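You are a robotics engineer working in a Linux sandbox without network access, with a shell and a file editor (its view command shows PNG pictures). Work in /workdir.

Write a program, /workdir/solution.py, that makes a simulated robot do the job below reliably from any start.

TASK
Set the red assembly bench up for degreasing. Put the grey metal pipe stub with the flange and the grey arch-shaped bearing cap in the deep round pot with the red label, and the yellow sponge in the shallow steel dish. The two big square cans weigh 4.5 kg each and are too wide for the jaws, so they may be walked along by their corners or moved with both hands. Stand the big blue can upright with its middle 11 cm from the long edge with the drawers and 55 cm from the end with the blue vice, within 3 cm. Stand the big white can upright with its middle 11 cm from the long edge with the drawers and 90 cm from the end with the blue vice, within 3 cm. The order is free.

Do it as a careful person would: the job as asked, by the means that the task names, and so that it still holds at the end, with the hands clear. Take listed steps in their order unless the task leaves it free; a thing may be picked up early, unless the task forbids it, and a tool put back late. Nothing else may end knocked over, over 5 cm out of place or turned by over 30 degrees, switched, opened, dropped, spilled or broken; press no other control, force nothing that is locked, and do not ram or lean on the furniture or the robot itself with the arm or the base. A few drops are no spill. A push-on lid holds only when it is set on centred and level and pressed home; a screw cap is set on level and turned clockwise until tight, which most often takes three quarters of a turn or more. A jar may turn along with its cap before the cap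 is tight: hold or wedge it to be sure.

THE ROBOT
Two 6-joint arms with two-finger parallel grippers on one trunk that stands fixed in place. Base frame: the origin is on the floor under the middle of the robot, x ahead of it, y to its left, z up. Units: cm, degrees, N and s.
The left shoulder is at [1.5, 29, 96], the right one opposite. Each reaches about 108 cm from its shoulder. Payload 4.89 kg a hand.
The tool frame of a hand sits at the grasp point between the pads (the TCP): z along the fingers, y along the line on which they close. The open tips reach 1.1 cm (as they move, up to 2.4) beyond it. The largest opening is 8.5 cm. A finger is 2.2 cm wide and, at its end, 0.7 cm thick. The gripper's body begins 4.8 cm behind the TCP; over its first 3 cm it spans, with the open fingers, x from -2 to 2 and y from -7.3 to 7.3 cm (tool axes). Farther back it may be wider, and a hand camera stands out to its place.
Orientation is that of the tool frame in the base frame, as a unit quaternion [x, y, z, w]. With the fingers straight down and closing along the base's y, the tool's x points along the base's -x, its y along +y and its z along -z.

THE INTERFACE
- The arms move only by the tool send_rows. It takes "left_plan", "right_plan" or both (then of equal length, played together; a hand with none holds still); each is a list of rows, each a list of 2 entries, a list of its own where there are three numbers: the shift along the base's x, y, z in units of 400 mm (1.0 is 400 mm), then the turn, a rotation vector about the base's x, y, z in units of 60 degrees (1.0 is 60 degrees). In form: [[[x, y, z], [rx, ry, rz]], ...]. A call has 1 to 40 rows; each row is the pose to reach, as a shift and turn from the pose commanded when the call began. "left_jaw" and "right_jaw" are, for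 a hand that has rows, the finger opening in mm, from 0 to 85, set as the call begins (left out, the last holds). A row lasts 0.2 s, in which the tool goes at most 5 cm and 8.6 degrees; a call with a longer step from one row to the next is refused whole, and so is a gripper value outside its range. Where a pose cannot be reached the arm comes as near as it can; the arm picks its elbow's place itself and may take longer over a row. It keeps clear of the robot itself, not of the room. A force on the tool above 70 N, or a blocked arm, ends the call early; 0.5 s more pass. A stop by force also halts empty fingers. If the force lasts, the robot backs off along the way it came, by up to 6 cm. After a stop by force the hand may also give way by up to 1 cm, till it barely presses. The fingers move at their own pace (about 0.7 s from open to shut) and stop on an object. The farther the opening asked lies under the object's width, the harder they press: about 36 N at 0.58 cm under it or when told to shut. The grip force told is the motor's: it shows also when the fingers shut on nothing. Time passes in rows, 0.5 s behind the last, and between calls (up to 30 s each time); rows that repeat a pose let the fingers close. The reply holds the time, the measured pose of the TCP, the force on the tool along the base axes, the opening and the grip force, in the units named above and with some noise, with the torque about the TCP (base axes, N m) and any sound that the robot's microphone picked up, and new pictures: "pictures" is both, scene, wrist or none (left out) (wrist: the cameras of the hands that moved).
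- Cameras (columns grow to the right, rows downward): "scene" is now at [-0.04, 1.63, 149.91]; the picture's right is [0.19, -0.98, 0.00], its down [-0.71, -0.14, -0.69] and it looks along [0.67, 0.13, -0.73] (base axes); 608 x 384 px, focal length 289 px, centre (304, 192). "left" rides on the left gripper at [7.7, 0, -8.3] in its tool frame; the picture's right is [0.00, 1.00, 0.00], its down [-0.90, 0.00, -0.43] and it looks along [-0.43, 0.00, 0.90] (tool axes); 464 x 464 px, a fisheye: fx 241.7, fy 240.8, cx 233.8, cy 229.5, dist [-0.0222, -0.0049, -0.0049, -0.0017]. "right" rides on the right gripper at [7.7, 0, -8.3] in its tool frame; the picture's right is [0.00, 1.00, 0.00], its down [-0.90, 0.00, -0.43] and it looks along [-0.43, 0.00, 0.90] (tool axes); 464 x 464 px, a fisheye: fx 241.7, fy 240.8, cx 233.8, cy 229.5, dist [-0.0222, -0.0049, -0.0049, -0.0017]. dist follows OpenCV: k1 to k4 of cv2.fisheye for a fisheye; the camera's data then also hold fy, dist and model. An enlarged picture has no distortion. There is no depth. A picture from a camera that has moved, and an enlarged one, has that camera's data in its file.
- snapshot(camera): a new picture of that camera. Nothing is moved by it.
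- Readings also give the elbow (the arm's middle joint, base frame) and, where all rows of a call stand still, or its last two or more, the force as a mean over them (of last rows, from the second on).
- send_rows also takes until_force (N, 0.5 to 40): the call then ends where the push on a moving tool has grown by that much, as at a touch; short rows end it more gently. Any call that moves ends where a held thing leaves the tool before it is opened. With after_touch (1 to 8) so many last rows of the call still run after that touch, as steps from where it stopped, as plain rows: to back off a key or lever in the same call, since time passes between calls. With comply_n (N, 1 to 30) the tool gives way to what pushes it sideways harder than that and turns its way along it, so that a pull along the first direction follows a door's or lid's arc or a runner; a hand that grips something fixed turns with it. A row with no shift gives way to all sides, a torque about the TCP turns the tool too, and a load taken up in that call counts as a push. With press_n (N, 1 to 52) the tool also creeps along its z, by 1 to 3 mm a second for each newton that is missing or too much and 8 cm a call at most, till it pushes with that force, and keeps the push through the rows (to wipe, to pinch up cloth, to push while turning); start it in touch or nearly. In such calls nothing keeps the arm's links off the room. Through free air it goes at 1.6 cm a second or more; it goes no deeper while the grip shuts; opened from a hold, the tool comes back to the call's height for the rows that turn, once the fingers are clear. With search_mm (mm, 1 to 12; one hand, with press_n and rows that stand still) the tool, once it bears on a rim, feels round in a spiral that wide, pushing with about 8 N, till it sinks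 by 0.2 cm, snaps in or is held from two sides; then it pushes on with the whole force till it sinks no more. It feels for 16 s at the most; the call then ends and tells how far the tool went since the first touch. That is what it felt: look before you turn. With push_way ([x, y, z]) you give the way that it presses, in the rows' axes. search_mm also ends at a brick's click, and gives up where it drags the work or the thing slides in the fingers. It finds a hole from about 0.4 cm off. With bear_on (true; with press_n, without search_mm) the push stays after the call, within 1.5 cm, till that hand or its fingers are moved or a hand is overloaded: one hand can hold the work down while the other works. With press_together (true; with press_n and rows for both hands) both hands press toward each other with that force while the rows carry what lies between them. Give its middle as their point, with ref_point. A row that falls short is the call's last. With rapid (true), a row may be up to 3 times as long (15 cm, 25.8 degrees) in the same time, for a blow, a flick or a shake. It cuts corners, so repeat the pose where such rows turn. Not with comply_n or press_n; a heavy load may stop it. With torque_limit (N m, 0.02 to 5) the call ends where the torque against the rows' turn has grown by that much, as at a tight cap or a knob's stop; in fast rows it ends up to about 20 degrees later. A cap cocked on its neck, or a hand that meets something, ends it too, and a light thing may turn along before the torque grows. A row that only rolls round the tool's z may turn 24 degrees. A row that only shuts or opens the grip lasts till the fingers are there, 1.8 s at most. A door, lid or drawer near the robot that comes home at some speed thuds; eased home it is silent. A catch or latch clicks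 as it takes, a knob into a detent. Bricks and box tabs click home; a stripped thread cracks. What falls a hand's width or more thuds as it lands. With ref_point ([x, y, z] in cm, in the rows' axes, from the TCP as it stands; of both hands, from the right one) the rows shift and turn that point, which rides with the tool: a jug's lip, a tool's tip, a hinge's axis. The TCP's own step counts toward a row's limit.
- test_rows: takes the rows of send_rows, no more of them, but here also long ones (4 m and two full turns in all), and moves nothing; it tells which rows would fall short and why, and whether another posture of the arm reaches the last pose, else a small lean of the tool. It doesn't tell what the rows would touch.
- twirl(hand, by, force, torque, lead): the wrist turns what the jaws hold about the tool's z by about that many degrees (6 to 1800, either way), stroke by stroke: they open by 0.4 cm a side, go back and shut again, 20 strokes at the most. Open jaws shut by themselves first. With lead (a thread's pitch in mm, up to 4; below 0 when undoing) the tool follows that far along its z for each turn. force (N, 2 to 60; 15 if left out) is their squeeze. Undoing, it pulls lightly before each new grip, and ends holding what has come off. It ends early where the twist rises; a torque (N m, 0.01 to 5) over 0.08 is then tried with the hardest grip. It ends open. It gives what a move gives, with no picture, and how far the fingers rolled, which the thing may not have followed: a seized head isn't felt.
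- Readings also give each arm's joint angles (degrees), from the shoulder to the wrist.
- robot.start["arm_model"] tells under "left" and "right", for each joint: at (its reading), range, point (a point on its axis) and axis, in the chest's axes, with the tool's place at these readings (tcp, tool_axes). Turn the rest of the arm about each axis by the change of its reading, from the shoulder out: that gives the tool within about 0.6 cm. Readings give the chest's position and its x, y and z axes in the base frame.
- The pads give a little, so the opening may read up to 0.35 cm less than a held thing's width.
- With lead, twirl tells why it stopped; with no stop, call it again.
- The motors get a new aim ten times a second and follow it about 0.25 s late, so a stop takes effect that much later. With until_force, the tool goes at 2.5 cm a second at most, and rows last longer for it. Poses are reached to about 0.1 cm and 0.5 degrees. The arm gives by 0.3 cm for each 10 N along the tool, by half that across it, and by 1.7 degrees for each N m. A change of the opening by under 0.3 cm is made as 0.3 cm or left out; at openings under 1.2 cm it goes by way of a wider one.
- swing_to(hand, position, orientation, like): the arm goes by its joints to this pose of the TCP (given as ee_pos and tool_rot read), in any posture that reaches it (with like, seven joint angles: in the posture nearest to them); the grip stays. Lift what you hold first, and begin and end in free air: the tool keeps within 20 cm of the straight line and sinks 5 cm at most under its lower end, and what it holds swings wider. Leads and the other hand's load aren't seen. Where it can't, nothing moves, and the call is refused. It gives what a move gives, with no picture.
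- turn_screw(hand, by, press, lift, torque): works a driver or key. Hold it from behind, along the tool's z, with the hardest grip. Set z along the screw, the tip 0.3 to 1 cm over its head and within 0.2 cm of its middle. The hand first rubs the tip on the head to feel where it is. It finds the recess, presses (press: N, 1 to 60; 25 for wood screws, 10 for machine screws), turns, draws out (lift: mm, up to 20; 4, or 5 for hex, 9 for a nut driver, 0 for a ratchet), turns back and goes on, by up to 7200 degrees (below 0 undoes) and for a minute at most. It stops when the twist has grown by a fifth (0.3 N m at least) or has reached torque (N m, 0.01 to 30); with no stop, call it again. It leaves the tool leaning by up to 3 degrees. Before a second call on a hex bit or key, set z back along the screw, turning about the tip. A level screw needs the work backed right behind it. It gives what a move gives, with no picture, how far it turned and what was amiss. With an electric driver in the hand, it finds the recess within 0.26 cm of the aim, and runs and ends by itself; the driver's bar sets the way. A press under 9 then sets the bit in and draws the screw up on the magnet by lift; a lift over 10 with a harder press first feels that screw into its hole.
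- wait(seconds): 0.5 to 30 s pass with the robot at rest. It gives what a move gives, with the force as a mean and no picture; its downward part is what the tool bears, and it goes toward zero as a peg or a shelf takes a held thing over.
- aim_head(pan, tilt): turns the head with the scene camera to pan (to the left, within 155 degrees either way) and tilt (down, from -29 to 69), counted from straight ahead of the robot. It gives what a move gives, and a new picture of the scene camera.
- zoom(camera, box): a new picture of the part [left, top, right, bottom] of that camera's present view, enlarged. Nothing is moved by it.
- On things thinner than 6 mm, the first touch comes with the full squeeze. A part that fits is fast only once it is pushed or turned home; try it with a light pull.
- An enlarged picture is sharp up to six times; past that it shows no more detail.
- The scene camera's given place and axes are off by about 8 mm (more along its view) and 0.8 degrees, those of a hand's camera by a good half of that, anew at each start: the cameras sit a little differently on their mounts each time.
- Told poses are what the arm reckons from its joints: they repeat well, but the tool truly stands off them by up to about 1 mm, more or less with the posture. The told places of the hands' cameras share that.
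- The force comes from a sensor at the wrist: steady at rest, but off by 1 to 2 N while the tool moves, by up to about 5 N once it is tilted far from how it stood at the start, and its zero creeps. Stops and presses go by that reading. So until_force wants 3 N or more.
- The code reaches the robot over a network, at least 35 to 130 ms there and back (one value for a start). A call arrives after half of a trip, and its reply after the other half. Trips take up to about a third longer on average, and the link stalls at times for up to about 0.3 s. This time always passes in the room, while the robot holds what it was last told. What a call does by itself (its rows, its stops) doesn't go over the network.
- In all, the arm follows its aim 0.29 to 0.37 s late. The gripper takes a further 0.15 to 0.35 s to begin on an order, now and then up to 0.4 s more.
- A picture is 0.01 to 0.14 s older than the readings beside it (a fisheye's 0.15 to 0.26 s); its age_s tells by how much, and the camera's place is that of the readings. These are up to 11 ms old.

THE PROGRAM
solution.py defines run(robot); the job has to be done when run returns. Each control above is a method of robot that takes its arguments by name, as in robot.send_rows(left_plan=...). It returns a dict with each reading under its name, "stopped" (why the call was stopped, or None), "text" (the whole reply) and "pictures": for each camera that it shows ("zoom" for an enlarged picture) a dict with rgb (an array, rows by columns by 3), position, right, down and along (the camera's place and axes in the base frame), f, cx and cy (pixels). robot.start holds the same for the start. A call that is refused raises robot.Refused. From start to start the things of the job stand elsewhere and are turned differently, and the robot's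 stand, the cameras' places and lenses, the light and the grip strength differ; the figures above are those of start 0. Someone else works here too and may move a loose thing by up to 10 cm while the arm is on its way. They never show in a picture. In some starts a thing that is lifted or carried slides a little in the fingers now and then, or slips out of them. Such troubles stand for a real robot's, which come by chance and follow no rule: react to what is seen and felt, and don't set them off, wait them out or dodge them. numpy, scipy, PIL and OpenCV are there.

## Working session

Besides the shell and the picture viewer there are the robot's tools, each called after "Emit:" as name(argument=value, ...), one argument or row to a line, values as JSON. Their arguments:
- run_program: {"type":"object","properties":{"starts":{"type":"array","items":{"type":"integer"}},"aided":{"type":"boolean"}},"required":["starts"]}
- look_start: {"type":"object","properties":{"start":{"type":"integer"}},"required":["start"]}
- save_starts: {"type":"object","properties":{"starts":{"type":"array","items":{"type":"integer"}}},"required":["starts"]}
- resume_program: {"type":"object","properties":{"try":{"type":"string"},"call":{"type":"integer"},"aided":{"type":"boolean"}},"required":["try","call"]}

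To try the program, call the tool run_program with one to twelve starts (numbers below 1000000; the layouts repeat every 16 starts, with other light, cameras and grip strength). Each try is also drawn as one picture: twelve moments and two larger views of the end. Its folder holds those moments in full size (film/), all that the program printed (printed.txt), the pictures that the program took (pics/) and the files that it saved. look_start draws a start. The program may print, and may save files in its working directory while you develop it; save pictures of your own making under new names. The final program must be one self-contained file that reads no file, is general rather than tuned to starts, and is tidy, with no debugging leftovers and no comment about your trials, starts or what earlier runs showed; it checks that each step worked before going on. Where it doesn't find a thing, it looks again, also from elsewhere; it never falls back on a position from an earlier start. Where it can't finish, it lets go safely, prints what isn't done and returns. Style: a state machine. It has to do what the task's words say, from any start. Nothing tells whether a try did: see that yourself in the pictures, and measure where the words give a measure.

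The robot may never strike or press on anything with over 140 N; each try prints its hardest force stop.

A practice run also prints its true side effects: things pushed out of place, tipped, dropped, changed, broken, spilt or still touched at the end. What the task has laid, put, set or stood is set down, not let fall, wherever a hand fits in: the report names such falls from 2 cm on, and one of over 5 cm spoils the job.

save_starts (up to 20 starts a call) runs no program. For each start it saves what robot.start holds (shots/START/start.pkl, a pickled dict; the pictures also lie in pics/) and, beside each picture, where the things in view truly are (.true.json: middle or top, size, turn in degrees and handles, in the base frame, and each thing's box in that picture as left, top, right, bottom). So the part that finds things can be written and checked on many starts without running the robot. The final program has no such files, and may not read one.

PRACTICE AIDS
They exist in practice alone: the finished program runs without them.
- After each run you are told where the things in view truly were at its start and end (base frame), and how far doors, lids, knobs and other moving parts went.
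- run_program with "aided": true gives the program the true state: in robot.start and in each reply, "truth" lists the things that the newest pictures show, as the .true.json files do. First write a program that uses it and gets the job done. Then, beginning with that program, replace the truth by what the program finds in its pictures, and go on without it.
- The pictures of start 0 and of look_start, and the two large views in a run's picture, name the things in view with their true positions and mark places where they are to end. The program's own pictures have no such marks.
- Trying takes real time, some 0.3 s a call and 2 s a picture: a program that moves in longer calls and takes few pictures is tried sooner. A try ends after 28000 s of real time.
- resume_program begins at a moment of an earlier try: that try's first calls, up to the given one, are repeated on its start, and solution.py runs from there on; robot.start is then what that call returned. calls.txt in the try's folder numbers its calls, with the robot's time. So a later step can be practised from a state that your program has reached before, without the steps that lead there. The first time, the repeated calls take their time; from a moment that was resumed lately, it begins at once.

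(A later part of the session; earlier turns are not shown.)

```bash
cd /workdir; cat src/i_body.py src/j_job.py
```

```text
# ---------------------------------------------------------------- driving the robot

class Setback(Exception):
    """A step that did not turn out as planned."""


class Body:
    """The robot's arms and cameras, and its newest readings."""

    def __init__(self, robot):
        self.robot, self.reading = robot, robot.start

    def pose(self, hand):
        return Pose(np.array(self.reading[f"{hand}_ee_pos"], float),
                    Rotation.from_quat(self.reading[f"{hand}_tool_rot"]).as_matrix())

    def width(self, hand):
        return self.reading[f"{hand}_gripper_width"]

    def squeeze(self, hand):
        return self.reading[f"{hand}_grasp_force"]

    def force(self, hand):
        return np.array(self.reading[f"{hand}_contact_force"], float)

    def move(self, hand, poses, step=4.5, guard=None, opening=None, origin=None):
        """Run the tool through the poses; tells whether it got through without a stop.

        origin is the pose last commanded, for where a load holds the tool off it."""
        origin = origin or self.pose(hand)
        poses = densify([origin, *poses], step, 7.5)
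        options = {"until_force": guard} if guard else {}
        if opening is not None:
            options[f"{hand}_jaw"] = 10 * min(opening, 8.5)
        while poses:
            turns = (turn_between(origin.R, pose.R) for pose in poses[:40])
            turns = itertools.takewhile(lambda vector: length(vector) < 90, turns)
            rows = [[((pose.p - origin.p) / 40).tolist(), (vector / 60).tolist()]
                    for pose, vector in zip(poses, turns)]
            self.reading = self.robot.send_rows(**{f"{hand}_plan": rows}, **options)
            if self.reading["stopped"]:
                return False
            origin, poses = poses[len(rows) - 1], poses[len(rows):]
        return True

    def jaws(self, hand, opening):
        self.move(hand, [self.pose(hand)] * 3, opening=opening)

    def views(self, pictures):
        balls = []
        for hand in HANDS:
            posture = Posture(hand, [self.pose(hand)])
            balls += [posture.arm_balls()[0], posture.carried(hand_balls(self.width(hand)))[0]]
        return [View(name, picture, np.vstack(balls)) for name, picture in pictures.items()]

    def snapshot(self, hand):
        return self.views(self.robot.snapshot(camera=hand)["pictures"])[0]

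    def look_round(self, pan):
        self.reading = self.robot.aim_head(pan=pan, tilt=45)
        return self.views(self.reading["pictures"])[0]


# ---------------------------------------------------------------- the job

SURVEY = ((8, 18, 35), (8, 46, -35), (8, 60, 90), (8, 74, 35), (8, 102, -35))       # u, v, yaw
SECOND_SURVEY = ((14, 5, 0), (26, 6, -30), (24, 35, 0), (24, 60, 0), (24, 85, 0), (22, 112, 0))
CAN_TOLERANCE = 1.3
MOST_TRIES = 9


class Job:
    """The state machine: each state is a method that returns the next state."""

    def __init__(self, robot):
        self.body, self.scene, self.plan = Body(robot), None, None
        self.woods, self.errors = {}, None   # each camera's colour of the top and mounting error
        self.holding = False
        self.way_out = []                    # the way back up from where the working hand is
        self.edges = 0.0                     # the length of the edges last seen in the pot
        self.tries = Counter()

    def run(self):
        state = self.find_bench
        while state:
            try:
                state = state()
            except (Setback, self.body.robot.Refused) as trouble:
                print(f"{state.__name__}: {trouble}")
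                self.tries["setbacks"] += 1
                state = self.recover if self.tries["setbacks"] < 20 else self.finish

    # ------------------------------------------------------------ moving

    def carries(self, hand):
        return self.holding and hand == self.plan.hand

    def balls(self, hand):
        if self.carries(hand):
            return laden(self.plan.name, self.plan.grip, self.body.width(hand))
        return hand_balls(self.body.width(hand))

    def obstacles(self):
        return self.scene.obstacles(self.plan.name if self.holding else None)

    def glide(self, hand, goal, opening=None):
        start = self.body.pose(hand)
        if length(goal.p - start.p) < 0.3 and length(turn_between(start.R, goal.R)) < 1.5:
            return
        bend = bend_round(self.scene, self.plan.name, start.p, goal.p) if self.carries(hand) else None
        way = plan_flight(hand, start, goal, self.balls(hand), self.obstacles(), bend)
        if way is None:
            raise Setback("there is no clear way for the arm")
        if not self.body.move(hand, way[1:] + [goal], opening=opening):
            raise Setback(self.body.reading["stopped"])
        if length(goal.p - self.body.pose(hand).p) > 2:
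            raise Setback("the arm fell short")

    def fly(self, hand, goal, opening=None):
        """Take a hand to a pose above the loose things, with the other one out of its way."""
        for other in HANDS:
            if other != hand and length(self.body.pose(other).p - rest_pose(other).p) > 3:
                self.glide(other, rest_pose(other))
        self.glide(hand, goal, opening)

    def descend(self, way, guard=10, step=1.5):
        """Go down along a way, feeling for a touch; tells whether there was none."""
        hand, height = self.plan.hand, self.body.pose(self.plan.hand).p[2]
        way = [pose for pose in way[:-1] if pose.p[2] < height - 0.3] + way[-1:]
        return self.body.move(hand, way, step, guard)

    def ascend(self):
        hand, height = self.plan.hand, self.body.pose(self.plan.hand).p[2]
        way = [pose for pose in self.way_out if pose.p[2] > height + 0.3]
        if way and not self.body.move(hand, way, 2.5):
            raise Setback(self.body.reading["stopped"])
        self.way_out = []

    def gripping(self):
        hand, hold = self.plan.hand, KINDS[self.plan.name].hold
        return abs(self.body.width(hand) - hold.width) < 0.7 and self.body.squeeze(hand) > 1.5

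    # ------------------------------------------------------------ looking

    def prepare(self, view):
        view.colours = Colours(view, self.woods[view.name])
        return view.correct(self.errors[view.name]) if self.errors else view

    def look(self, hand):
        view = self.prepare(self.body.snapshot(hand))
        if self.holding:
            load = block_of(self.plan.name, self.body.pose(hand) @ self.plan.grip)
            view.blot_block(view.unhidden, load, 0.8)
        return view

    def look_from_above(self, place, height=44):
        """Look down on a place with the handier hand, turning it no more than its reach asks for."""
        def effort(hand):
            return length(place - ARM_BASE[hand]) - 15 * (self.plan is not None and hand == self.plan.hand)

        hand = min(self.scene.hands, key=effort)
        yaw = bearing(-self.body.pose(hand).R[:, 0])
        for more in (0, 45, -45, 90, -90, 180):
            pose = viewpoint(hand, place, yaw + more, height)
            if clearance(hand, [pose], self.balls(hand), self.obstacles()) > 2:
                self.fly(hand, pose)
                break
        return self.look(hand)

    def tour(self, stations):
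        """Pictures from all the stations, each taken by the hands that get there."""
        views, bench = [], self.scene.bench
        for hand in HANDS:
            for u, v, yaw in stations[::-int(SIDE[hand])]:
                place = bench.place((u, -v, 0))
                far = {other: length((place - ARM_BASE[other])[:2]) for other in HANDS}
                if far[hand] > max(75, min(far.values())):
                    continue
                place = ARM_BASE[hand] + (place - ARM_BASE[hand]) * min(1, 75 / far[hand])
                pose = viewpoint(hand, place, bench.yaw + (yaw if yaw < 90 else -90 * SIDE[hand]))
                if clearance(hand, [pose], self.balls(hand), self.obstacles()) > 3:
                    self.fly(hand, pose)
                    views.append(self.body.snapshot(hand))
        return views

    def find(self, name, views, near=None):
        """Look for a thing in pictures and note where it is; tells whether it was found."""
        things = self.scene.things
        score, pose = locate(name, views, self.scene.bench, things, near)
        if score < (0.6 if KINDS[name].small else 0.38):
            return False
        if name in things:
            old, period = things[name], KINDS[name].period
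            pose = Pose.flat(*pose.p[:2], old.yaw + (period and wrap(pose.yaw - old.yaw, period)))
            for other, home in HOMES.items():
                if home == name and self.scene.at_home(other):
                    things[other] = pose @ old.inverse() @ things[other]
        things[name] = pose
        return True

    def refresh(self, view, wanted):
        """Look again for a thing, and for all that a view shows well; tells whether it was found."""
        found = []
        for name, pose in list(self.scene.things.items()):
            in_pot = HOMES.get(name) == "pot" and self.scene.at_home(name)
            held = self.holding and name == self.plan.name
            shown = name == wanted or view.shows(pose.p + UP * KINDS[name].bounds.size[2])
            if shown and not (in_pot or held) and self.find(name, [view], pose.p):
                found.append(name)
        return wanted in found

    def pot_has_gained(self):
        """Whether there is more metal in the pot than at the last look."""
        view = self.look_from_above(self.scene.things["pot"].p, 42)
        self.refresh(view, "pot")
        before, self.edges = self.edges, edges_in(self.scene.things["pot"], view)
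        return self.edges > before + 18

    def undone(self, tolerance=CAN_TOLERANCE):
        things = self.scene.things if self.scene else {}
        cans = [name for name in CAN_GOALS if name not in things
                or length(things[name].p - self.scene.goal(name)) > tolerance]
        return [name for name in HOMES if name not in things or not self.scene.at_home(name)] + cans

    # ------------------------------------------------------------ states: taking stock

    def find_bench(self):
        views, bench = self.body.views(self.body.reading["pictures"]), None
        for pan in (None, 0, 45, -45):
            if bench is None:
                views += [] if pan is None else [self.body.look_round(pan)]
                for name in {view.name for view in views}:
                    self.woods[name] = wood_colour([view for view in views if view.name == name])
                bench = rough_bench([self.prepare(view) for view in views])
        if bench is None:
            return self.finish
        self.scene = Scene(bench)
        return self.survey

    def survey(self):
        self.tries["survey"] += 1
        if self.tries["survey"] > 6:
            return self.choose if self.errors else self.finish
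        views = []
        for stations in (SURVEY, SECOND_SURVEY):
            views += self.tour(stations)
            if self.errors is None:
                for hand in {view.name for view in views}:
                    self.woods[hand] = wood_colour([view for view in views if view.name == hand])
                bench, sure = exact_bench([self.prepare(view) for view in views], self.scene.bench)
                errors = mounting_errors(views, bench)
                bench, sure = exact_bench([view.correct(errors[view.name]) for view in views], bench)
                if not sure:
                    continue
                hands = [hand for hand in HANDS if any(view.name == hand for view in views)]
                self.scene, self.errors = Scene(bench, hands), errors
            views = [self.prepare(view) for view in views]
            for name in KINDS:
                stowed = name in HOMES and self.scene.at_home(name)
                if not stowed and not self.find(name, views):
                    self.scene.things.pop(name, None)
            self.scene.clutter = clutter(views, self.scene.bench, self.scene.things)
            if len(self.scene.things) == len(KINDS):
                break
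        return self.choose if self.errors else self.finish

    def choose(self):
        things = self.scene.things
        todo = [name for name in self.undone() if self.tries[name] < MOST_TRIES
                and name in things and HOMES.get(name, name) in things]
        if "bearing cap" in todo:            # the stub is to stand on the cap, so it has to wait
            todo.sort(key=lambda name: name == "pipe stub")
        for name in todo:
            plan = (plan_delivery if name in HOMES else plan_walk)(self.scene, name)
            if plan:
                self.plan = plan
                self.tries[name] += 1
                return self.approach
        return self.review

    # ------------------------------------------------------------ states: handling a thing

    def grasp_way(self):
        plan = self.plan
        tool = self.scene.things[plan.name] @ plan.grip.inverse()
        return shaft(plan.hand, tool, hand_balls(KINDS[plan.name].hold.opening))

    def approach(self):
        plan, things = self.plan, self.scene.things
        before = dict(things)
        if len(plan.steps) > 4:
            midway = (things[plan.name].p + self.scene.goal(plan.name)) / 2
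            self.refresh(self.look_from_above(midway), None)
        self.fly(plan.hand, self.grasp_way()[0], KINDS[plan.name].hold.opening)
        if not self.refresh(self.look(plan.hand), plan.name):
            raise Setback(f"the {plan.name} is not where it was")
        if any(displaced(things[name], before[name]) for name in before):
            return self.choose
        return self.grasp

    def grasp(self):
        plan, hold, way = self.plan, KINDS[self.plan.name].hold, self.grasp_way()
        self.way_out = way[::-1]
        if not self.descend(way, 8):
            raise Setback(f"the fingers met something above the {plan.name}")
        thing, view = self.scene.things[plan.name], self.look(plan.hand)
        score, seen = locate(plan.name, [view], self.scene.bench, self.scene.things, thing.p)
        if (score < 0.25 or length(seen.p - thing.p) > 1.4) and self.tries[plan.name, "gone"] < 2:
            self.tries[plan.name, "gone"] += 1
            raise Setback(f"the {plan.name} is not between the fingers")
        self.body.jaws(plan.hand, hold.squeezed)
        if not self.gripping():
            raise Setback(f"the fingers did not close on the {plan.name}")
        self.holding = True
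        return self.lift if plan.name in HOMES else self.walk

    def lift(self):
        hand = self.plan.hand
        self.way_out = shaft(hand, self.body.pose(hand), self.balls(hand))[::-1]
        self.ascend()
        if not self.gripping():
            raise Setback(f"the {self.plan.name} slipped out")
        return self.carry

    def way_down(self):
        way = (way_to_handover if self.plan.handover else way_home)(self.scene, self.plan)
        if way is None:
            raise Setback(f"there is no way to set the {self.plan.name} down")
        return way

    def carry(self):
        plan, way, home = self.plan, self.way_down(), HOMES[self.plan.name]
        brim = self.scene.things[home].p + UP * KINDS[home].bounds.size[2]
        higher = way[0].raised(2 + 6 * min(plan.mishaps, 2))
        self.fly(plan.hand, lookout(self.scene, plan.hand, higher, way[-1].p if plan.handover else brim))
        if not self.refresh(self.look(plan.hand), None if plan.handover else home) and not plan.handover:
            raise Setback(f"the {home} is not where it was")
        way = self.way_down()
        self.fly(plan.hand, way[0])
        self.way_out = way[::-1]
        return self.set_down

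    def set_down(self):
        plan, way = self.plan, self.way_out[::-1]
        stacked = plan.name == "pipe stub" and not plan.handover and self.scene.at_home("bearing cap")
        seat = way[-1].raised(2.2 * stacked)
        if self.descend([pose for pose in way if pose.p[2] > seat.p[2] + 1] + [seat.raised(0.8)], 6):
            self.descend([way[-1].raised(-0.1 if plan.name == "sponge" else -1.0)], 4, 0.2)
        if self.body.pose(plan.hand).p[2] > seat.p[2] + 3 + plan.mishaps:
            raise Setback(f"the {plan.name} met something on its way down")
        if self.body.pose(plan.hand).p[2] > seat.p[2] + 0.8:      # it has turned in the fingers
            self.descend([seat.raised(0.5)], 14, 0.2)
        if not self.gripping():
            raise Setback(f"the {plan.name} slipped out")
        self.scene.things[plan.name] = way[-1] @ plan.grip
        return self.release

    def walk(self):
        plan, body = self.plan, self.body
        can, held = self.scene.things[plan.name], plan.grip.inverse()
        aim, width = body.pose(plan.hand), body.width(plan.hand)
        for count, (poses, can) in enumerate(gait(can, plan.steps)):
            if not body.move(plan.hand, [pose @ held for pose in poses], 1.5, origin=aim):
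                raise Setback(body.reading["stopped"])
            aim, self.scene.things[plan.name], force = poses[-1] @ held, can, body.force(plan.hand)
            crept = count > 3 and force[2] > -10 or body.width(plan.hand) < width - 0.2
            if crept or count > 0 and length(force[:2]) > 20:
                break
        poses = [can @ tipped(0, 0, pitch) @ held for pitch in (0.75, 0.5, 0.25, 0, 0)]
        body.move(plan.hand, poses, origin=aim)
        self.way_out = shaft(plan.hand, body.pose(plan.hand), hand_balls(7.5))[::-1]
        return self.release

    def release(self):
        hand = self.plan.hand
        for opening in KINDS[self.plan.name].hold.loosened:
            self.body.jaws(hand, opening)
            self.body.move(hand, [self.body.pose(hand).raised(1.3)])
        self.holding = False
        self.ascend()
        return self.inspect

    def inspect(self):
        """See where the thing that was last handled is now."""
        name, things = self.plan.name, self.scene.things
        in_pot = HOMES.get(name) == "pot" and self.scene.at_home(name)
        if not in_pot and self.refresh(self.look_from_above(things[name].p), name):
            return self.survey if self.plan.mishaps > 2 else self.choose
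        if HOMES.get(name) == "pot" and self.pot_has_gained():
            things[name] = things[name] if in_pot else things["pot"]
            return self.choose
        del things[name]
        return self.survey

    # ------------------------------------------------------------ states: setbacks and the end

    def recover(self):
        """Get clear after a setback, keeping hold only of a small thing that is still held well."""
        plan = self.plan
        if plan is None or plan.name not in self.scene.things:
            return self.survey if self.scene else self.finish
        hand, hold = plan.hand, KINDS[plan.name].hold
        if self.holding and plan.name in HOMES and self.gripping():
            plan.mishaps += 1
            plan.handover |= plan.mishaps > 2
            self.ascend()
            return self.carry if plan.mishaps < 6 else self.finish
        if self.holding:
            below = self.body.pose(hand) @ plan.grip
            self.scene.things[plan.name] = Pose.flat(*below.p[:2], below.yaw)
            self.way_out = shaft(hand, self.body.pose(hand), hand_balls(hold.opening))[::-1]
            self.holding = False
        self.body.jaws(hand, max(self.body.width(hand) + 0.6, hold.loosened[0]))
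        self.ascend()
        return self.inspect

    def review(self):
        """Look over all that has been placed, in case it was moved since."""
        self.tries["review"] += 1
        before = self.undone()
        for name in ("pot", *CAN_GOALS, "dish"):
            if name in self.scene.things:
                self.refresh(self.look_from_above(self.scene.things[name].p), name)
        return self.choose if self.undone() != before and self.tries["review"] < 3 else self.finish

    def finish(self):
        for name in self.undone(3.0):
            print(f"Not done: the {name}.")
        for hand in HANDS:
            self.glide(hand, rest_pose(hand))


def displaced(pose, other):
    return length(pose.p - other.p) > 1.5 or abs(wrap(pose.yaw - other.yaw)) > 10


def run(robot):
    Job(robot).run()
```

```bash
cd /workdir; cat src/e_view.py src/f_find.py
```

```text
# ---------------------------------------------------------------- pictures

class View:
    """One picture with its camera, whose mounting error can be corrected afterwards."""

    def __init__(self, name, picture, body=()):
        self.name, self.rgb, self.body = name, picture["rgb"], np.reshape(body, (-1, 4))
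        u, _, v = np.linalg.svd(np.array([picture["right"], picture["down"], picture["along"]]).T)
        self.told = self.pose = Pose(np.array(picture["position"], float), u @ v)
        self.focal = np.array([picture["f"], picture.get("fy", picture["f"])])
        self.centre = np.array([picture["cx"], picture["cy"]])
        self.dist = picture.get("dist")

    def correct(self, error):
        """Apply a mounting error: a shift in cm and a turn in degrees, in the camera's axes."""
        self.pose = self.told @ Pose(error[:3], turn(error[3:]))
        return self

    def project(self, points):
        q = self.pose.local(points)
        if self.dist is None:
            return q[..., :2] / np.maximum(q[..., 2:], 1e-3) * self.focal + self.centre
        radius = np.hypot(q[..., 0], q[..., 1]) + 1e-9
        angle = np.minimum(np.arctan2(radius, q[..., 2]), 1.5)
        bent = angle * np.polyval([*self.dist[::-1], 1.0], angle ** 2)
        return q[..., :2] * (bent / radius)[..., None] * self.focal + self.centre

    def sample(self, image, points):
        """Values of an image of this view at a 2-D array of places; zero outside it."""
        uv = np.clip(self.project(points), -9, 9999).astype(np.float32)
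        return cv2.remap(image, uv[..., 0], uv[..., 1], cv2.INTER_LINEAR)

    def shows(self, point):
        """Whether a place lies well inside the picture and is seen from above."""
        sight = (point - self.pose.p) / length(point - self.pose.p)
        return sight @ self.pose.R[:, 2] > 0.7 and sight[2] < -0.6

    def blot(self, mask, points):
        """Clear the part of a mask that the hull of some places covers."""
        if (self.pose.local(points)[:, 2] > 0).any():
            outline = cv2.convexHull(np.clip(self.project(points), -3000, 3000).astype(np.int32))
            cv2.fillConvexPoly(mask, outline, 0)

    def blot_block(self, mask, block, grown=0.3):
        ring = np.array([block.outline(z, grown) for z in (0, block.size[2] / 2, block.size[2])])
        self.blot(mask, np.vstack([*ring, *(ring + np.roll(ring, 1, 1)) / 2]))

    @cached_property
    def unhidden(self):
        """Mask of the pixels that show the room and not the robot or the lens's dark rim."""
        rows, columns = np.indices(self.rgb.shape[:2])
        mask = np.ones(rows.shape, np.uint8)
        if self.dist is not None:
            mask[np.hypot(columns - self.centre[0], rows - self.centre[1]) > 243] = 0
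        angles = np.arange(10) * np.pi / 5
        for ball in self.body:
            sight = ball[:3] - self.pose.p
            radius = ball[3] + 0.35
            if sight @ self.pose.R[:, 2] > 0.5 and length(sight) > 1.3 * radius:
                a, b = np.linalg.svd(sight[None])[2][1:]
                self.blot(mask, ball[:3] + radius * (np.outer(np.cos(angles), a)
                                                     + np.outer(np.sin(angles), b)))
        return mask


def ramp(values, low, high):
    return np.clip((values - low) / (high - low), 0, 1).astype(np.float32)


def log_colours(rgb):
    """Red over green, blue over green and brightness, as logarithms."""
    logs = np.log(cv2.GaussianBlur(rgb.astype(np.float32), (0, 0), 0.7) + 4)
    return np.dstack([logs[..., 0] - logs[..., 1], logs[..., 2] - logs[..., 1], logs[..., 1]])


def wood_colour(views):
    """The bench top's colour as one camera renders it: the warmest of the common dull colours."""
    pixels = np.vstack([log_colours(view.rgb)[view.unhidden > 0][::3] for view in views])
    red, blue, light = pixels.T
    pixels = pixels[(np.abs(red + blue) < 0.25) & (np.abs(red - blue - 0.3) < 0.45) & (light > 3.7)]
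    warmth = pixels[:, 0] - pixels[:, 1]
    mode = np.percentile(warmth, 90)
    for _ in range(10):
        mode = np.median(warmth[np.abs(warmth - mode) < 0.1])
    return np.median(pixels[np.abs(warmth - mode) < 0.1], 0)


class Colours:
    """Soft masks of a view's colours, judged against the bench top's brown."""

    def __init__(self, view, wood):
        red, blue, light = np.moveaxis(log_colours(view.rgb) - wood.astype(np.float32), 2, 0)
        warm, green = 1 + (red - blue) / 0.33, -(red + blue) / 2      # grey is 0, 0; wood is 1, 0
        dull, lit = ramp(np.abs(green), 0.2, 0.1), ramp(light, -1.5, -1.0)
        self.light = light
        self.wood = ramp(warm, 0.3, 0.7) * ramp(warm, 2.0, 1.6) * dull * lit
        self.grey = ramp(warm, 0.7, 0.3) * ramp(warm, -1.0, -0.5) * dull * lit
        self.white = self.grey * ramp(light, 0.25, 0.55)
        self.blue = ramp(warm, -0.6, -1.2) * ramp(green, 0.12, 0.04) * lit
        self.not_wood = 1 - self.wood
        self.sponge = ramp(green, 0.15, 0.33) * ramp(blue, 0.15, 0.0) * lit
        self.pot = np.maximum(ramp(light - 0.4 * ramp(warm, 1.5, 2.0), -0.85, -1.35),
                              ramp(green, -0.2, -0.4))
        self.screw_cap = ramp(warm, -0.9, -0.5) * ramp(light, 0.55, 0.3)


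def lattice(frame, xs, ys, height=0.0):
    """Places on a level grid of a frame; rows run along its x, columns along its y."""
    x, y = np.meshgrid(xs, ys, indexing="ij")
    return frame.place(np.dstack([x, y, np.full(x.shape, height)]))


# ---------------------------------------------------------------- the bench and the cameras
# The bench frame has its origin at the top's corner between the drawer edge and the vice end,
# x into the bench, and y along the drawer edge out beyond the vice end.

def rough_bench(views):
    """The bench frame to a few cm: where the wood begins, and where it ends at the vice."""
    axis = np.arange(-160.0, 160.0)
    places = lattice(Pose.flat(0, 0, 0), axis, axis)
    wood, seen = np.zeros(places.shape[:2], np.float32), np.zeros(places.shape[:2], np.float32)
    for view in views:
        shown = view.sample(view.unhidden, places) * (np.hypot(*places[..., :2].T).T < 150)
        wood += shown * (view.sample(view.colours.wood, places) > 0.7)
        seen += shown
    wood, seen = wood / np.maximum(seen, 1), np.minimum(seen, 1)
    best = (0.0, None)
    for yaw in range(-90, 91):
        warp = cv2.getRotationMatrix2D((160, 160), -yaw, 1.0)
        w, s = (cv2.warpAffine(image, warp, (320, 320))[160:] for image in (wood, seen))
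        total = np.cumsum(w.sum(1))
        step = (total[16:] - total[8:-8]) - 2 * (total[8:-8] - total[:-16])
        front = int(step.argmax()) + 9
        if step.max() > best[0]:
            end = int(np.cumsum((w - 0.12 * s)[front:front + 25].sum(0)).argmax()) - 160
            best = (step.max(), Pose.flat(0, 0, yaw) @ Pose.flat(front + 3, end + 8.5, 0, 0))
    return best[1] if best[0] > 150 else None


def grain_matches(first, second, bench):
    """Pairs of places where two views put the same patch of the top's grain."""
    res, half, reach = 0.25, 12, 10
    places = lattice(bench, np.arange(-3, 42, res), np.arange(-135, 3, res))
    grains, masks = [], []
    for view in (first, second):
        steep = (view.pose.p[2] - TOP) / np.linalg.norm(places - view.pose.p, axis=2) > 0.62
        bare = view.sample(cv2.GaussianBlur(view.colours.wood, (0, 0), 2), places) > 0.8
        mask = (bare & steep & (view.sample(view.unhidden, places) > 0)).astype(np.float32)
        light = view.sample(view.colours.light, places) * mask
        smooth = [cv2.GaussianBlur(light, (0, 0), s) / (cv2.GaussianBlur(mask, (0, 0), s) + 1e-4)
                  for s in (1.0, 5.0)]
        grains.append((smooth[0] - smooth[1]) * mask)
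        masks.append(cv2.blur(mask, (2 * half + 1, 2 * half + 1)))
    pairs, wide = [], half + reach
    for i, j in itertools.product(*(range(wide, n - wide, half) for n in places.shape[:2])):
        if min(masks[0][i, j], masks[1][i, j]) < 0.93:
            continue
        fit = cv2.matchTemplate(grains[1][i - wide:i + wide + 1, j - wide:j + wide + 1],
                                grains[0][i - half:i + half + 1, j - half:j + half + 1],
                                cv2.TM_CCOEFF_NORMED)
        a, b = np.unravel_index(fit.argmax(), fit.shape)
        if fit[a, b] > 0.6 and 0 < min(a, b) and max(a, b) < 2 * reach:
            shift = [k - reach + (c[0] - c[2]) / (2 * (c[0] - 2 * c[1] + c[2]) - 1e-9)
                     for k, c in ((a, fit[a - 1:a + 2, b]), (b, fit[a, b - 1:b + 2]))]
            pairs.append((places[i, j], places[i, j] + bench.R[:, :2] @ shift * res))
    return np.reshape(pairs, (-1, 2, 3))


def mounting_errors(views, bench):
    """Each hand camera's mounting error, such that all views agree on the top's grain."""
    sights = []
    for first, second in itertools.combinations(views, 2):
        pairs = grain_matches(first, second, bench)
        if len(pairs):
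            sights.append([(view, view.pose.local(pairs[:, k]))
                           for k, view in enumerate((first, second))])

    def on_top(view, rays, errors):
        error = errors.reshape(2, 6)[HANDS.index(view.name)]
        pose = view.told @ Pose(error[:3], turn(error[3:]))
        rays = rays @ pose.R.T
        return pose.p[:2] + rays[:, :2] * (TOP - pose.p[2]) / rays[:, 2:]

    def residuals(errors):
        gaps = [(on_top(*a, errors) - on_top(*b, errors)).ravel() / 0.12 for a, b in sights]
        return np.concatenate(gaps + [errors / 0.4])

    errors = least_squares(residuals, np.zeros(12), loss="soft_l1").x
    errors = least_squares(residuals, errors, loss="cauchy").x
    return dict(zip(HANDS, errors.reshape(2, 6)))


def outline_points(view, bench, axis, reach):
    """Places where the wood ends at the drawer edge (axis 0) or at the vice end (axis 1)."""
    outward = (-1, 1)[axis]
    if bench.local(view.pose.p)[axis] * outward > -2:
        return np.zeros((0, 3))                    # from outside, the top's side blurs its edge
    across = np.arange(-reach - 1.5, reach + 1.5, 0.1) * outward
    if axis == 0:
        places = lattice(bench, across, np.arange(-140.0, -15.0)).swapaxes(0, 1).copy()
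    else:
        places = lattice(bench, np.arange(2.0, 60.0), across)
    wood, light, shown = (view.sample(image, places) for image in
                          (view.colours.wood, view.colours.light, view.unhidden))
    points = []
    for row in np.flatnonzero(shown.all(1)):
        step = np.convolve(wood[row], np.repeat([-1, 1], 15) / 15, "valid")
        k = int(step.argmax()) + 15
        rise = np.diff(np.exp(light[row, k - 6:k + 7])).clip(0) ** 2
        near = length(places[row, k] - view.pose.p) < 85
        if step.max() > 0.7 and near and light[row, k + 8] > light[row, k - 8] + 0.15:
            offset = np.average(np.arange(12) - 5.5, weights=rise + 1e-9)
            points.append(places[row, k] + offset * (places[row, 1] - places[row, 0]))
    return np.reshape(points, (-1, 3))


def exact_bench(views, bench):
    """The bench frame fitted to its two edges, and whether both were seen well."""
    for reach in (7.0, 2.0):
        edges = [bench.local(np.vstack([outline_points(view, bench, axis, reach) for view in views]))
                 for axis in (0, 1)]

        def gaps(x, edges=edges):
            frame = Pose.flat(*x, 0)
            return [frame.local(points)[:, axis] for axis, points in enumerate(edges)]

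        x = [np.median(points[:, axis]) if len(points) else 0 for axis, points in enumerate(edges)]
        x = least_squares(lambda x: np.concatenate(gaps(x) + [1e-3 * x]), x + [0],
                          loss="soft_l1", f_scale=0.2).x
        bench = bench @ Pose.flat(*x, 0)
    front, end = (int((np.abs(gap) < 0.5).sum()) for gap in gaps(x))
    return bench, front >= 40 and end >= 10


# ---------------------------------------------------------------- finding the things

def evidence(views, masks, colours, frame, xs, ys):
    """For each cell of a grid: 1 where the colours fill its column, -1 where not, 0 if unseen;
    and how well it is seen."""
    total, weights = np.zeros((2, len(xs), len(ys)), np.float32)
    for view, mask in zip(views, masks):
        filled, shown = 1.0, 1.0
        for colour, height in colours:
            places = lattice(frame, xs, ys, height)
            filled = np.minimum(filled, view.sample(getattr(view.colours, colour), places))
            shown = shown * view.sample(mask, places)
        sight = view.pose.p - places
        far = np.linalg.norm(sight, axis=2)
        weight = shown * (sight[..., 2].clip(0) / far) ** 6 * (45 / far) ** 2
        total += weight * (2 * filled - 1)
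        weights += weight
    return np.array([total, weights]) / (weights + 0.002)


def stencil(outline, yaw, res, half):
    """Weights that reward a filled outline and an empty band round it; a perfect match is 1."""
    fine = 3
    inside = np.zeros((fine * (2 * half + 1),) * 2, np.uint8)
    corners = (outline[:, :2] @ spin(yaw)[:2, :2].T / res + half + 0.5) * fine - 0.5
    cv2.fillPoly(inside, [np.round(corners[:, ::-1] * 16).astype(np.int32)], 1, shift=4)
    band = 1.1 * fine / res
    outer = (inside == 0) & (cv2.distanceTransform(1 - inside, cv2.DIST_L2, 3) <= band)
    inner = inside * np.where(cv2.distanceTransform(inside, cv2.DIST_L2, 3) <= band, 1.0, 0.15)
    weights = (inner / inner.sum() - outer / outer.sum()) / 2
    return cv2.resize(weights.astype(np.float32), (2 * half + 1,) * 2,
                      interpolation=cv2.INTER_AREA) * fine ** 2


def best_match(kind, views, masks, frame, window, yaws, res):
    """The score and pose of a kind's best match with its middle in a window of a frame."""
    half = int((np.hypot(*kind.bounds.size[:2]) / 2 + 1.5) / res)
    xs, ys = (np.arange(low - half * res, high + (half + 0.5) * res, res) for low, high in window)
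    maps = [evidence(views, masks, patch.colours, frame, xs, ys) for patch in kind.patches]
    best = (-1.0, 1.0, None)
    for yaw in yaws:
        stencils = [patch.weight * stencil(patch.outline, yaw, res, half) for patch in kind.patches]
        fit = sum(cv2.matchTemplate(image, weights, cv2.TM_CCORR)
                  for (image, _), weights in zip(maps, stencils))
        i, j = np.unravel_index(fit.argmax(), fit.shape)
        if fit[i, j] > best[0]:
            seen = sum((seen[i:i + 2 * half + 1, j:j + 2 * half + 1] * np.abs(weights)).sum()
                       for (_, seen), weights in zip(maps, stencils))
            best = (fit[i, j], seen, frame @ Pose.flat(xs[i + half], ys[j + half], yaw, 0))
    return float(best[0] / max(best[1], 0.55)), best[2]


def hiding_masks(views, bench, blocks, floor):
    """For each view, the pixels that none of the blocks covers (nor the floor, if asked)."""
    masks = []
    for view in views:
        mask = view.unhidden.copy()
        for block in blocks:
            view.blot_block(mask, block)
        if floor:
            on_top = np.zeros_like(mask)
            corners = [(0.3, -0.3), (0.3, -170), (60, -170), (60, -0.3), (0.3, -0.3)]
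            rim = np.vstack([np.linspace((*a, 0), (*b, 0), 40) for a, b in zip(corners, corners[1:])])
            cv2.fillPoly(on_top, [view.project(bench.place(rim)).astype(np.int32)], 1)
            mask &= on_top
        masks.append(mask)
    return masks


def locate(name, views, bench, known, near=None, within=13.0):
    """Search the bench, or a square round a place, for a thing; gives a score and a pose."""
    kind, order = KINDS[name], list(KINDS)
    blocks = [block_of(other, pose) for other, pose in known.items()
              if name not in CAN_GOALS and order.index(other) < order.index(name)]
    blocks += fitting_blocks(bench, FITTINGS) if kind.small else []
    masks = hiding_masks(views, bench, blocks, kind.small)
    window = np.array([(1.0, 38.0), (-128.0, -3.0)])
    if near is not None:
        middle = bench.local(near)[:2, None]
        window = np.clip(middle + [-within, within], window[:, :1], window[:, 1:])
    _, pose = best_match(kind, views, masks, bench, window, range(0, kind.period or 1, 9), 0.5)
    yaws = np.arange(-9, 9.1, 1.5) if kind.period else [0]
    return best_match(kind, views, masks, pose, [(-1.2, 1.2)] * 2, yaws, 0.12)


def edges_in(pot, view):
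    """How many cm of sharp edges a view from above shows in the pot, whose own floor is plain."""
    res = 0.2
    places = lattice(pot, *[np.arange(-8, 8.1, res)] * 2, 2.5)
    light = cv2.GaussianBlur(view.sample(view.colours.light, places), (0, 0), 1.0)
    edges = cv2.Canny((light.clip(-3, 1) * 60 + 180).astype(np.uint8), 30, 55, L2gradient=True)
    return res * np.count_nonzero(edges[np.linalg.norm(places - pot.p, axis=2) < 6.8])


def clutter(views, bench, known):
    """Low keep-out blocks round whatever else lies on the bench."""
    res = 0.5
    blocks = [block_of(name, pose) for name, pose in known.items()] + fitting_blocks(bench, FITTINGS)
    xs, ys = np.arange(1, 39, res), np.arange(-130, -1, res)
    masks = hiding_masks(views, bench, blocks, True)
    there = evidence(views, masks, (("grey", 0.8),), bench, xs, ys)[0] > 0
    there = cv2.morphologyEx(there.astype(np.uint8), cv2.MORPH_CLOSE, np.ones((3, 3)))
    there = cv2.morphologyEx(there, cv2.MORPH_OPEN, np.ones((5, 5)))
    found = []
    for contour in cv2.findContours(there, cv2.RETR_EXTERNAL, cv2.CHAIN_APPROX_NONE)[0]:
        if cv2.contourArea(contour) * res ** 2 > 8:
            (j, i), (a, b), yaw = cv2.minAreaRect(contour)
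            size = (b * res + 1, a * res + 1, 1.8)
            found.append(Block(bench @ Pose.flat(xs[0] + i * res, ys[0] + j * res, -yaw, 0),
                               size, min(size[:2]) / 3))
    return found
```

```bash
cd /workdir; cat src/g_plan.py src/h_walk.py
```

```text
# ---------------------------------------------------------------- planning the arms' ways

CLEAR_HEIGHT = TOP + 26.5                    # nothing loose on the bench reaches so high
CAMERA = np.array([7.7, 0.0, -8.3])          # in the tool frame


class Scene:
    """What is known of the bench and of the things on it."""

    def __init__(self, bench, hands=HANDS):
        self.bench, self.things, self.clutter = bench, {}, []
        self.hands = hands                   # those that get near enough to work here
        self.fixed = fitting_blocks(bench, FITTINGS | SURROUNDINGS)

    def obstacles(self, *but):
        return self.fixed + self.clutter + [block for name, pose in self.things.items()
                                            if name not in but for block in parts_of(name, pose)]

    def at_home(self, name):
        if name not in self.things or HOMES[name] not in self.things:
            return False
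        vessel = block_of(HOMES[name], self.things[HOMES[name]])
        return vessel.side_distance(block_of(name, self.things[name]).outline()).max() < 0.2

    def goal(self, name):
        return self.bench.place(CAN_GOALS[name])

    def room(self, points, *but):
        """How far places on the top are from its front edge and from anything on it."""
        points = np.asarray(points) * (1, 1, 0) + TOP * UP
        spots = np.pad(points, [(0, 0)] * (points.ndim - 1) + [(0, 1)])[..., None, :]
        return np.minimum(gaps(spots, self.obstacles(*but), 11.0), self.bench.local(points)[..., 0])


def gaps(balls, blocks, most=5.0):
    """For each set of balls, the least gap to any of the blocks."""
    centres, radii = balls[..., :3], balls[..., 3]
    least = np.full(radii.shape[:-1], most)
    low, high = (bound(centres.reshape(-1, 3), 0) for bound in (np.min, np.max))
    for block in blocks:
        away = length((np.clip(block.pose.p, low, high) - block.pose.p)[:2])
        if away - np.hypot(*block.size[:2]) / 2 < most + radii.max():
            least = np.minimum(least, (block.distance(centres) - radii).min(-1))
    return least


def clearance(hand, poses, balls, blocks):
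    """The least gap of the arm and the tool's balls along a way; far below zero if out of reach."""
    posture = Posture(hand, poses)
    if not posture.reachable():
        return -99.0
    return min(gaps(posture.carried(balls), blocks).min(), gaps(posture.arm_balls(), blocks).min())


def laden(name, grip, opening):
    """The hand's balls with those of a thing that it holds; grip is the thing's pose in the tool."""
    points = np.vstack([block.rim(z) for block in parts_of(name, grip) for z in (0, block.size[2])])
    return np.vstack([hand_balls(opening), np.column_stack([points, np.zeros(len(points))])])


def lowest(pose, balls):
    return (pose.place(balls[:, :3])[:, 2] - balls[:, 3]).min()


def within_reach(hand, poses):
    """The poses, each leaned outward as little as lets the arm reach it."""
    poses = list(poses)
    for _ in range(20):
        short = np.flatnonzero(Posture(hand, poses).slack < 2.0)
        for k in short:
            axis = np.cross(poses[k].p - ARM_BASE[hand], UP)
            poses[k] = poses[k].turned(turn(2 * axis / length(axis)))
        if not len(short):
            break
    return poses


def shaft(hand, pose, balls):
    """The way straight down to a pose from where the tool's balls clear all loose things."""
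    rise = max(CLEAR_HEIGHT - lowest(pose, balls), 0.0)
    heights = np.linspace(rise, 0, int(rise / 2) + 2)
    return within_reach(hand, [pose.raised(height) for height in heights[:-1]]) + [pose]


def flights(hand, start, goal, bend=None):
    """Ways between two poses, straight or with a bend, turning the short way and then the long."""
    def numbers(pose):
        axis = np.cross(-UP, pose.R[:, 2])
        tilt = axis / (length(axis) + 1e-9) * np.degrees(np.arctan2(length(axis), -pose.R[2, 2]))
        return np.r_[pose.p, tilt, bearing(-turn(-tilt) @ pose.R[:, 0])]

    corners = np.array([start.p, start.p if bend is None else bend, goal.p])[:, :2]
    run = np.r_[0, np.cumsum(np.linalg.norm(np.diff(corners, axis=0), axis=1) + 1e-6)]
    first, change = numbers(start), numbers(goal) - numbers(start)
    short = wrap(change[6])
    for change[6] in (short, short - np.copysign(360, short)):
        count = int(max(np.hypot(run[-1], change[2]) / 3.5, length(change[3:]) / 7)) + 2
        rows = np.linspace(first, first + change, count)
        rows[:, :2] = np.transpose([np.interp(np.linspace(0, run[-1], count), run, axis)
                                    for axis in corners.T])
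        way = [Pose(row[:3], turn(row[3:6]) @ pointing(row[6])) for row in rows]
        yield [start] + within_reach(hand, way[1:-1] or [goal]) + [goal]


def bend_round(scene, name, start, goal):
    """Where to bend a load's way so that it passes over bare bench and not over other things."""
    bends = lattice(scene.bench, np.arange(6.0, 36, 3), np.arange(-120.0, -5, 3)).reshape(-1, 3)
    bends, costs = np.vstack([start, bends]), 0
    for end in (start, goal):
        risk = ramp(scene.room(np.linspace(end, bends, 20), name), 8, 1).mean(0)
        costs = costs + np.linalg.norm((bends - end)[:, :2], axis=1) * (0.2 + risk)
    return bends[costs.argmin()]


def rest_pose(hand):
    return Pose(ARM_BASE[hand] + (26, 10 * SIDE[hand], 38), pointing(20 * SIDE[hand]))


def plan_flight(hand, start, goal, balls, blocks, bend=None):
    """A clear way above the loose things: with the bend, straight, or by way of the rest pose."""
    wanted = min(2.0, *(clearance(hand, [pose], balls, blocks) - 0.3 for pose in (start, goal)))

    def clear(*ends):
        return next((way for way in flights(hand, *ends)
                     if clearance(hand, way, balls, blocks) > max(wanted, -1.0)), None)

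    way = clear(start, goal, bend) or clear(start, goal)
    if way is None:
        halves = clear(start, rest_pose(hand)), clear(rest_pose(hand), goal)
        way = halves[0] + halves[1] if all(halves) else None
    return way


def viewpoint(hand, place, yaw, height=46.0):
    """The tool pose that puts the camera so high over a place on the bench."""
    R = pointing(yaw)
    return within_reach(hand, [Pose(np.r_[place[:2], TOP + height] - R @ CAMERA, R)])[0]


def lookout(scene, hand, pose, place):
    """A tool pose shifted level, over the bench, so that the camera sees a place past the load."""
    eye, sight = pose.place(CAMERA), pose.R[:, 2]
    pose = pose.shifted(place - eye - sight * (place[2] - eye[2]) / sight[2])
    inward = max(0.0, 5.0 - scene.bench.local(pose.p)[0])
    return within_reach(hand, [pose.shifted(inward * scene.bench.R[:, 0])])[0]


# ---------------------------------------------------------------- taking and setting down

@dataclass
class Plan:
    """One handling of a thing: the hand, the thing's pose in the tool, and what follows."""
    name: str
    hand: str
    grip: Pose
    cost: float
    handover: bool = False
    steps: tuple = ()
    mishaps: int = 0


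def grasp_pose(thing, hold, point, yaw, tilt):
    point, R = thing.place(point), pointing(thing.yaw + yaw, *tilt)
    pose = Pose(point - R[:, 2] * (tip_reach(hold.width) - 1.0), R)
    return pose.raised(point[2] - min(lowest(pose, hand_balls(opening))
                                      for opening in (hold.width, hold.opening)))


def grasps(scene, name):
    """All clear grasps of a thing, the best first."""
    thing, hold = scene.things[name], KINDS[name].hold
    balls, blocks, plans = hand_balls(hold.opening), scene.obstacles(name), []
    for hand, (i, point), (j, yaw), (k, tilt) in itertools.product(
            scene.hands, enumerate(hold.points), enumerate(hold.yaws), enumerate(hold.tilts)):
        tool = grasp_pose(thing, hold, point, yaw, tilt)
        posture = Posture(hand, [tool])
        if posture.reachable() and posture.slack[0] > 2.0:
            gap = clearance(hand, shaft(hand, tool, balls), balls, blocks)
            cost = (0.5 * min(i, 1) + 0.1 * j + 0.3 * k + 1.5 * max(0, 2.8 - gap) ** 2
                    + (posture.roll[0] / 150) ** 2 + length(tool.p - ARM_BASE[hand]) / 50)
            if gap > 0.3:
                plans.append(Plan(name, hand, tool.inverse() @ thing, cost))
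    return sorted(plans, key=lambda plan: plan.cost)


def best_descent(plan, place, leeway, yaws, blocks):
    """The clearest way down that stands the thing near a place, or None if all are too tight."""
    balls = laden(plan.name, plan.grip, KINDS[plan.name].hold.width + 1.2)
    near = [block for block in blocks if block.side_distance(place.p) < 10]
    axis = np.linspace(-leeway, leeway, int(8 * leeway) + 1)
    shifts = lattice(Pose.flat(0, 0, 0, 0), axis, axis).reshape(-1, 3)
    best = (np.inf, None)
    for yaw in yaws:
        tool = place @ Pose.flat(0, 0, yaw, 0) @ plan.grip.inverse()
        posture = Posture(plan.hand, [tool])
        if not posture.reachable():
            continue
        low = posture.carried(balls)[0]
        low = low[low[:, 2] < TOP + 22] + np.pad(shifts, ((0, 0), (0, 1)))[:, None]
        shift = shifts[np.argmax(gaps(low, near) - 0.1 * np.linalg.norm(shifts, axis=1))]
        way = shaft(plan.hand, tool.shifted(shift), balls)
        gap = clearance(plan.hand, way, balls, blocks)
        cost = (-10 * min(gap, 1.2) + length(turn_between(way[0].R, tool.R)) / 5
                + (posture.roll[0] / 150) ** 2)
        if gap > 0.3 and cost < best[0]:
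            best = (cost, way)
    return best[1]


def way_home(scene, plan):
    """The way down into a thing's vessel; the stub goes on top of the bearing cap."""
    home = HOMES[plan.name]
    vessel, (inside, floor) = scene.things[home], INSIDES[home]
    place, leeway = vessel.raised(floor), inside.size[1] / 2 - 4.4
    if plan.name == "pipe stub" and scene.at_home("bearing cap"):
        perch = scene.things["bearing cap"].place(PERCH)
        place, leeway = place.shifted((perch - place.p) * (1, 1, 0)), 0.75
    blocks = scene.obstacles(*HOMES, home) + [Hollow(vessel, inside.size, inside.rounding)]
    return best_descent(plan, place, leeway, range(0, 360, KINDS[home].period or 20), blocks)


def way_to_handover(scene, plan):
    """The way down to a free place on the bench that both arms reach."""
    spots = lattice(scene.bench, np.arange(8.0, 30), np.arange(-120.0, -10)).reshape(-1, 3)
    far = np.max([np.linalg.norm(spots - ARM_BASE[hand], axis=1) for hand in scene.hands], 0)
    spot = spots[np.argmax(scene.room(spots, plan.name) - 0.15 * far - (far - 78).clip(0))]
    return best_descent(plan, Pose(spot, scene.bench.R), 0, range(0, 360, 30),
                        scene.obstacles(plan.name))


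def plan_delivery(scene, name):
    """A grasp with which a thing gets home, or else to where the other hand can take it on."""
    plans = grasps(scene, name)
    for hand in sorted({plan.hand for plan in plans},
                       key=lambda hand: min(plan.cost for plan in plans if plan.hand == hand)):
        for plan in [plan for plan in plans if plan.hand == hand][:8]:
            if way_home(scene, plan):
                return plan
    return next((replace(plan, handover=True) for plan in plans[:4]
                 if way_to_handover(scene, plan)), None)


# ---------------------------------------------------------------- walking a can
# A can is held by its screw cap, tipped onto its rear edge, and swivelled on one rear corner
# after the other. A step is the side of that corner (1 is left) and the angle of the swivel.
# The first step, with side 0, draws it some cm forward if it needs room behind, and tips it.

REAR_CORNER = np.array([8.0, 6.0, 0.0])
WALK_PITCH, WALK_ROLL = 4.0, 6.0
SKID = 1.0                                   # how far its foot may slide back and outward
SWIVELS = np.arange(0.0, 31.0, 6.0)


def about_corner(side, rotation):
    corner = REAR_CORNER * (1, side, 1)
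    return Pose(corner - rotation @ corner, rotation)


def tipped(side, roll=1.0, pitch=1.0):
    """A can tipped onto one rear corner, in the frame of the standing can."""
    return about_corner(side, turn([-side * roll * WALK_ROLL, 0, 0]) @ turn([0, pitch * WALK_PITCH, 0]))


def gait(can, steps):
    """For each step, the poses that the can goes through, and where it would stand after it."""
    for side, amount in steps:
        if side == 0:
            can = can @ Pose.flat(-amount, 0, 0, 0)
            yield [can @ tipped(0, 0, pitch) for pitch in (0, 0, 0.25, 0.5, 0.75, 1)], can
            continue
        stands = [can @ about_corner(side, spin(angle))
                  for angle in np.linspace(0, amount, int(abs(amount) / 3) + 2)]
        can = stands[-1]
        yield ([stands[0] @ tipped(side, roll) for roll in (0.33, 0.67, 1)]
               + [stand @ tipped(side) for stand in stands]
               + [can @ tipped(side, roll) for roll in (1, 0.67, 0.33, 0)]), can


def plan_steps(scene, name):
    """Few steps that bring a can square to its goal, clear of all else; None if there are none."""
    res, corner = 0.25, np.array([-20.0, -150.0])
    cells = lattice(scene.bench, np.arange(corner[0], 60, res), np.arange(corner[1], 0, res))
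    cells = np.pad(cells, ((0, 0), (0, 0), (0, 1)))[:, :, None]
    body, blocks = KINDS[name].parts[0], scene.obstacles(name)
    levels = [(gaps(cells, [block for block in blocks if block.size[2] > low], 3.0), high)
              for low, high in ((0, 0), (3, 11), (15, 20))]

    def flat(vectors):
        return vectors[..., 0] + 1j * vectors[..., 1]

    def room(middles, yaws, side):
        least = 3.0
        for field, z in levels:
            rim = flat(tipped(side).place(body.rim(z))) + SKID * (1 + side * 1j) * (1 - z / 22)
            points = middles[..., None] + np.exp(1j * np.radians(yaws))[..., None] * rim
            i, j = (np.clip((values - low) / res + 0.5, 0, count - 1).astype(int) for values, low, count
                    in zip((points.real, points.imag), corner, field.shape))
            least = np.minimum(least, field[i, j].min(-1))
        return least

    start, goal = scene.bench.inverse() @ scene.things[name], flat(np.array(CAN_GOALS[name]))
    square, edge = 90 * round(start.yaw / 90), min(8.0, start.p[0] - 0.5)
    draws = np.arange(0.0, 3.1)
    middles, yaws = flat(start.p) - draws * flat(start.R[:, 0]), np.full(len(draws), start.yaw)
    gap = np.maximum(room(middles, yaws, 1), room(middles, yaws, -1))
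    costs = draws + 5 * (1.0 - gap).clip(0)
    trails, seen = np.column_stack([0 * draws, draws])[:, None], np.zeros(0, int)
    wedged, best = min(0, gap.max() - 0.5), (1e9, None)
    while len(costs) and trails.shape[1] < 24:
        children, least = [], wedged if trails.shape[1] < 4 else 0
        for side, way in itertools.product((1, -1), repeat=2):
            arm = flat(REAR_CORNER * (1, side, 1))
            new_yaws = yaws[:, None] + way * SWIVELS
            pivots = middles + arm * np.exp(1j * np.radians(yaws))
            moved = pivots[:, None] - arm * np.exp(1j * np.radians(new_yaws))
            gap = np.where((moved.real > edge) & (pivots.real > 2)[:, None],
                           room(moved, new_yaws, side), -9)
            gap = np.minimum.accumulate(gap, 1)
            parent, k = np.nonzero((gap > least) & (SWIVELS > 0) & (np.abs(new_yaws - square) < 100))
            children.append((moved[parent, k], new_yaws[parent, k],
                             costs[parent] + 1 + (2.0 - gap[parent, k]).clip(0) ** 2,
                             parent, np.column_stack([0 * k + side, way * SWIVELS[k]])))
        middles, yaws, costs, parents, steps = map(np.concatenate, zip(*children))
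        off, askew = np.abs(middles - goal), np.abs(yaws - square)
        totals = costs + off + 8 * (off - 0.6).clip(0) + askew / 20 + 1e9 * ((off > 2) | (askew > 20))
        if len(totals) and totals.min() < best[0]:
            k = totals.argmin()
            best = (totals[k], [*trails[parents[k]].tolist(), steps[k].tolist()])
        outlook = costs + off / 4 + (askew - 20).clip(0) / 30
        keys = (np.column_stack([middles.real * 2, middles.imag * 2, yaws / 6]).round().astype(int)
                @ (1, 1000, 1000000))
        order = np.argsort(outlook)
        order = order[np.sort(np.unique(keys[order], return_index=True)[1])]
        order = order[(outlook[order] < best[0]) & ~np.isin(keys[order], seen)][:1200]
        seen = np.r_[seen, keys[order]]
        trails = np.concatenate([trails[parents[order]], steps[order, None]], 1)
        middles, yaws, costs = middles[order], yaws[order], costs[order]
    return best[1]


def plan_walk(scene, name):
    """The grasp with which the most of a can's steps can be made."""
    steps = plan_steps(scene, name)
    if steps is None:
        return None
    balls, blocks = hand_balls(KINDS[name].hold.width), scene.obstacles(name)
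    strides, best = [poses for poses, _ in gait(scene.things[name], steps)], None
    for plan in grasps(scene, name):
        held, count = plan.grip.inverse(), 0
        while count < len(steps) and clearance(
                plan.hand, [pose @ held for pose in strides[count][2::3]], balls, blocks) > 1:
            count += 1
        if count > (len(best.steps) if best else 1):
            best = replace(plan, steps=steps[:count])
        if count == len(steps):
            break
    return best
```

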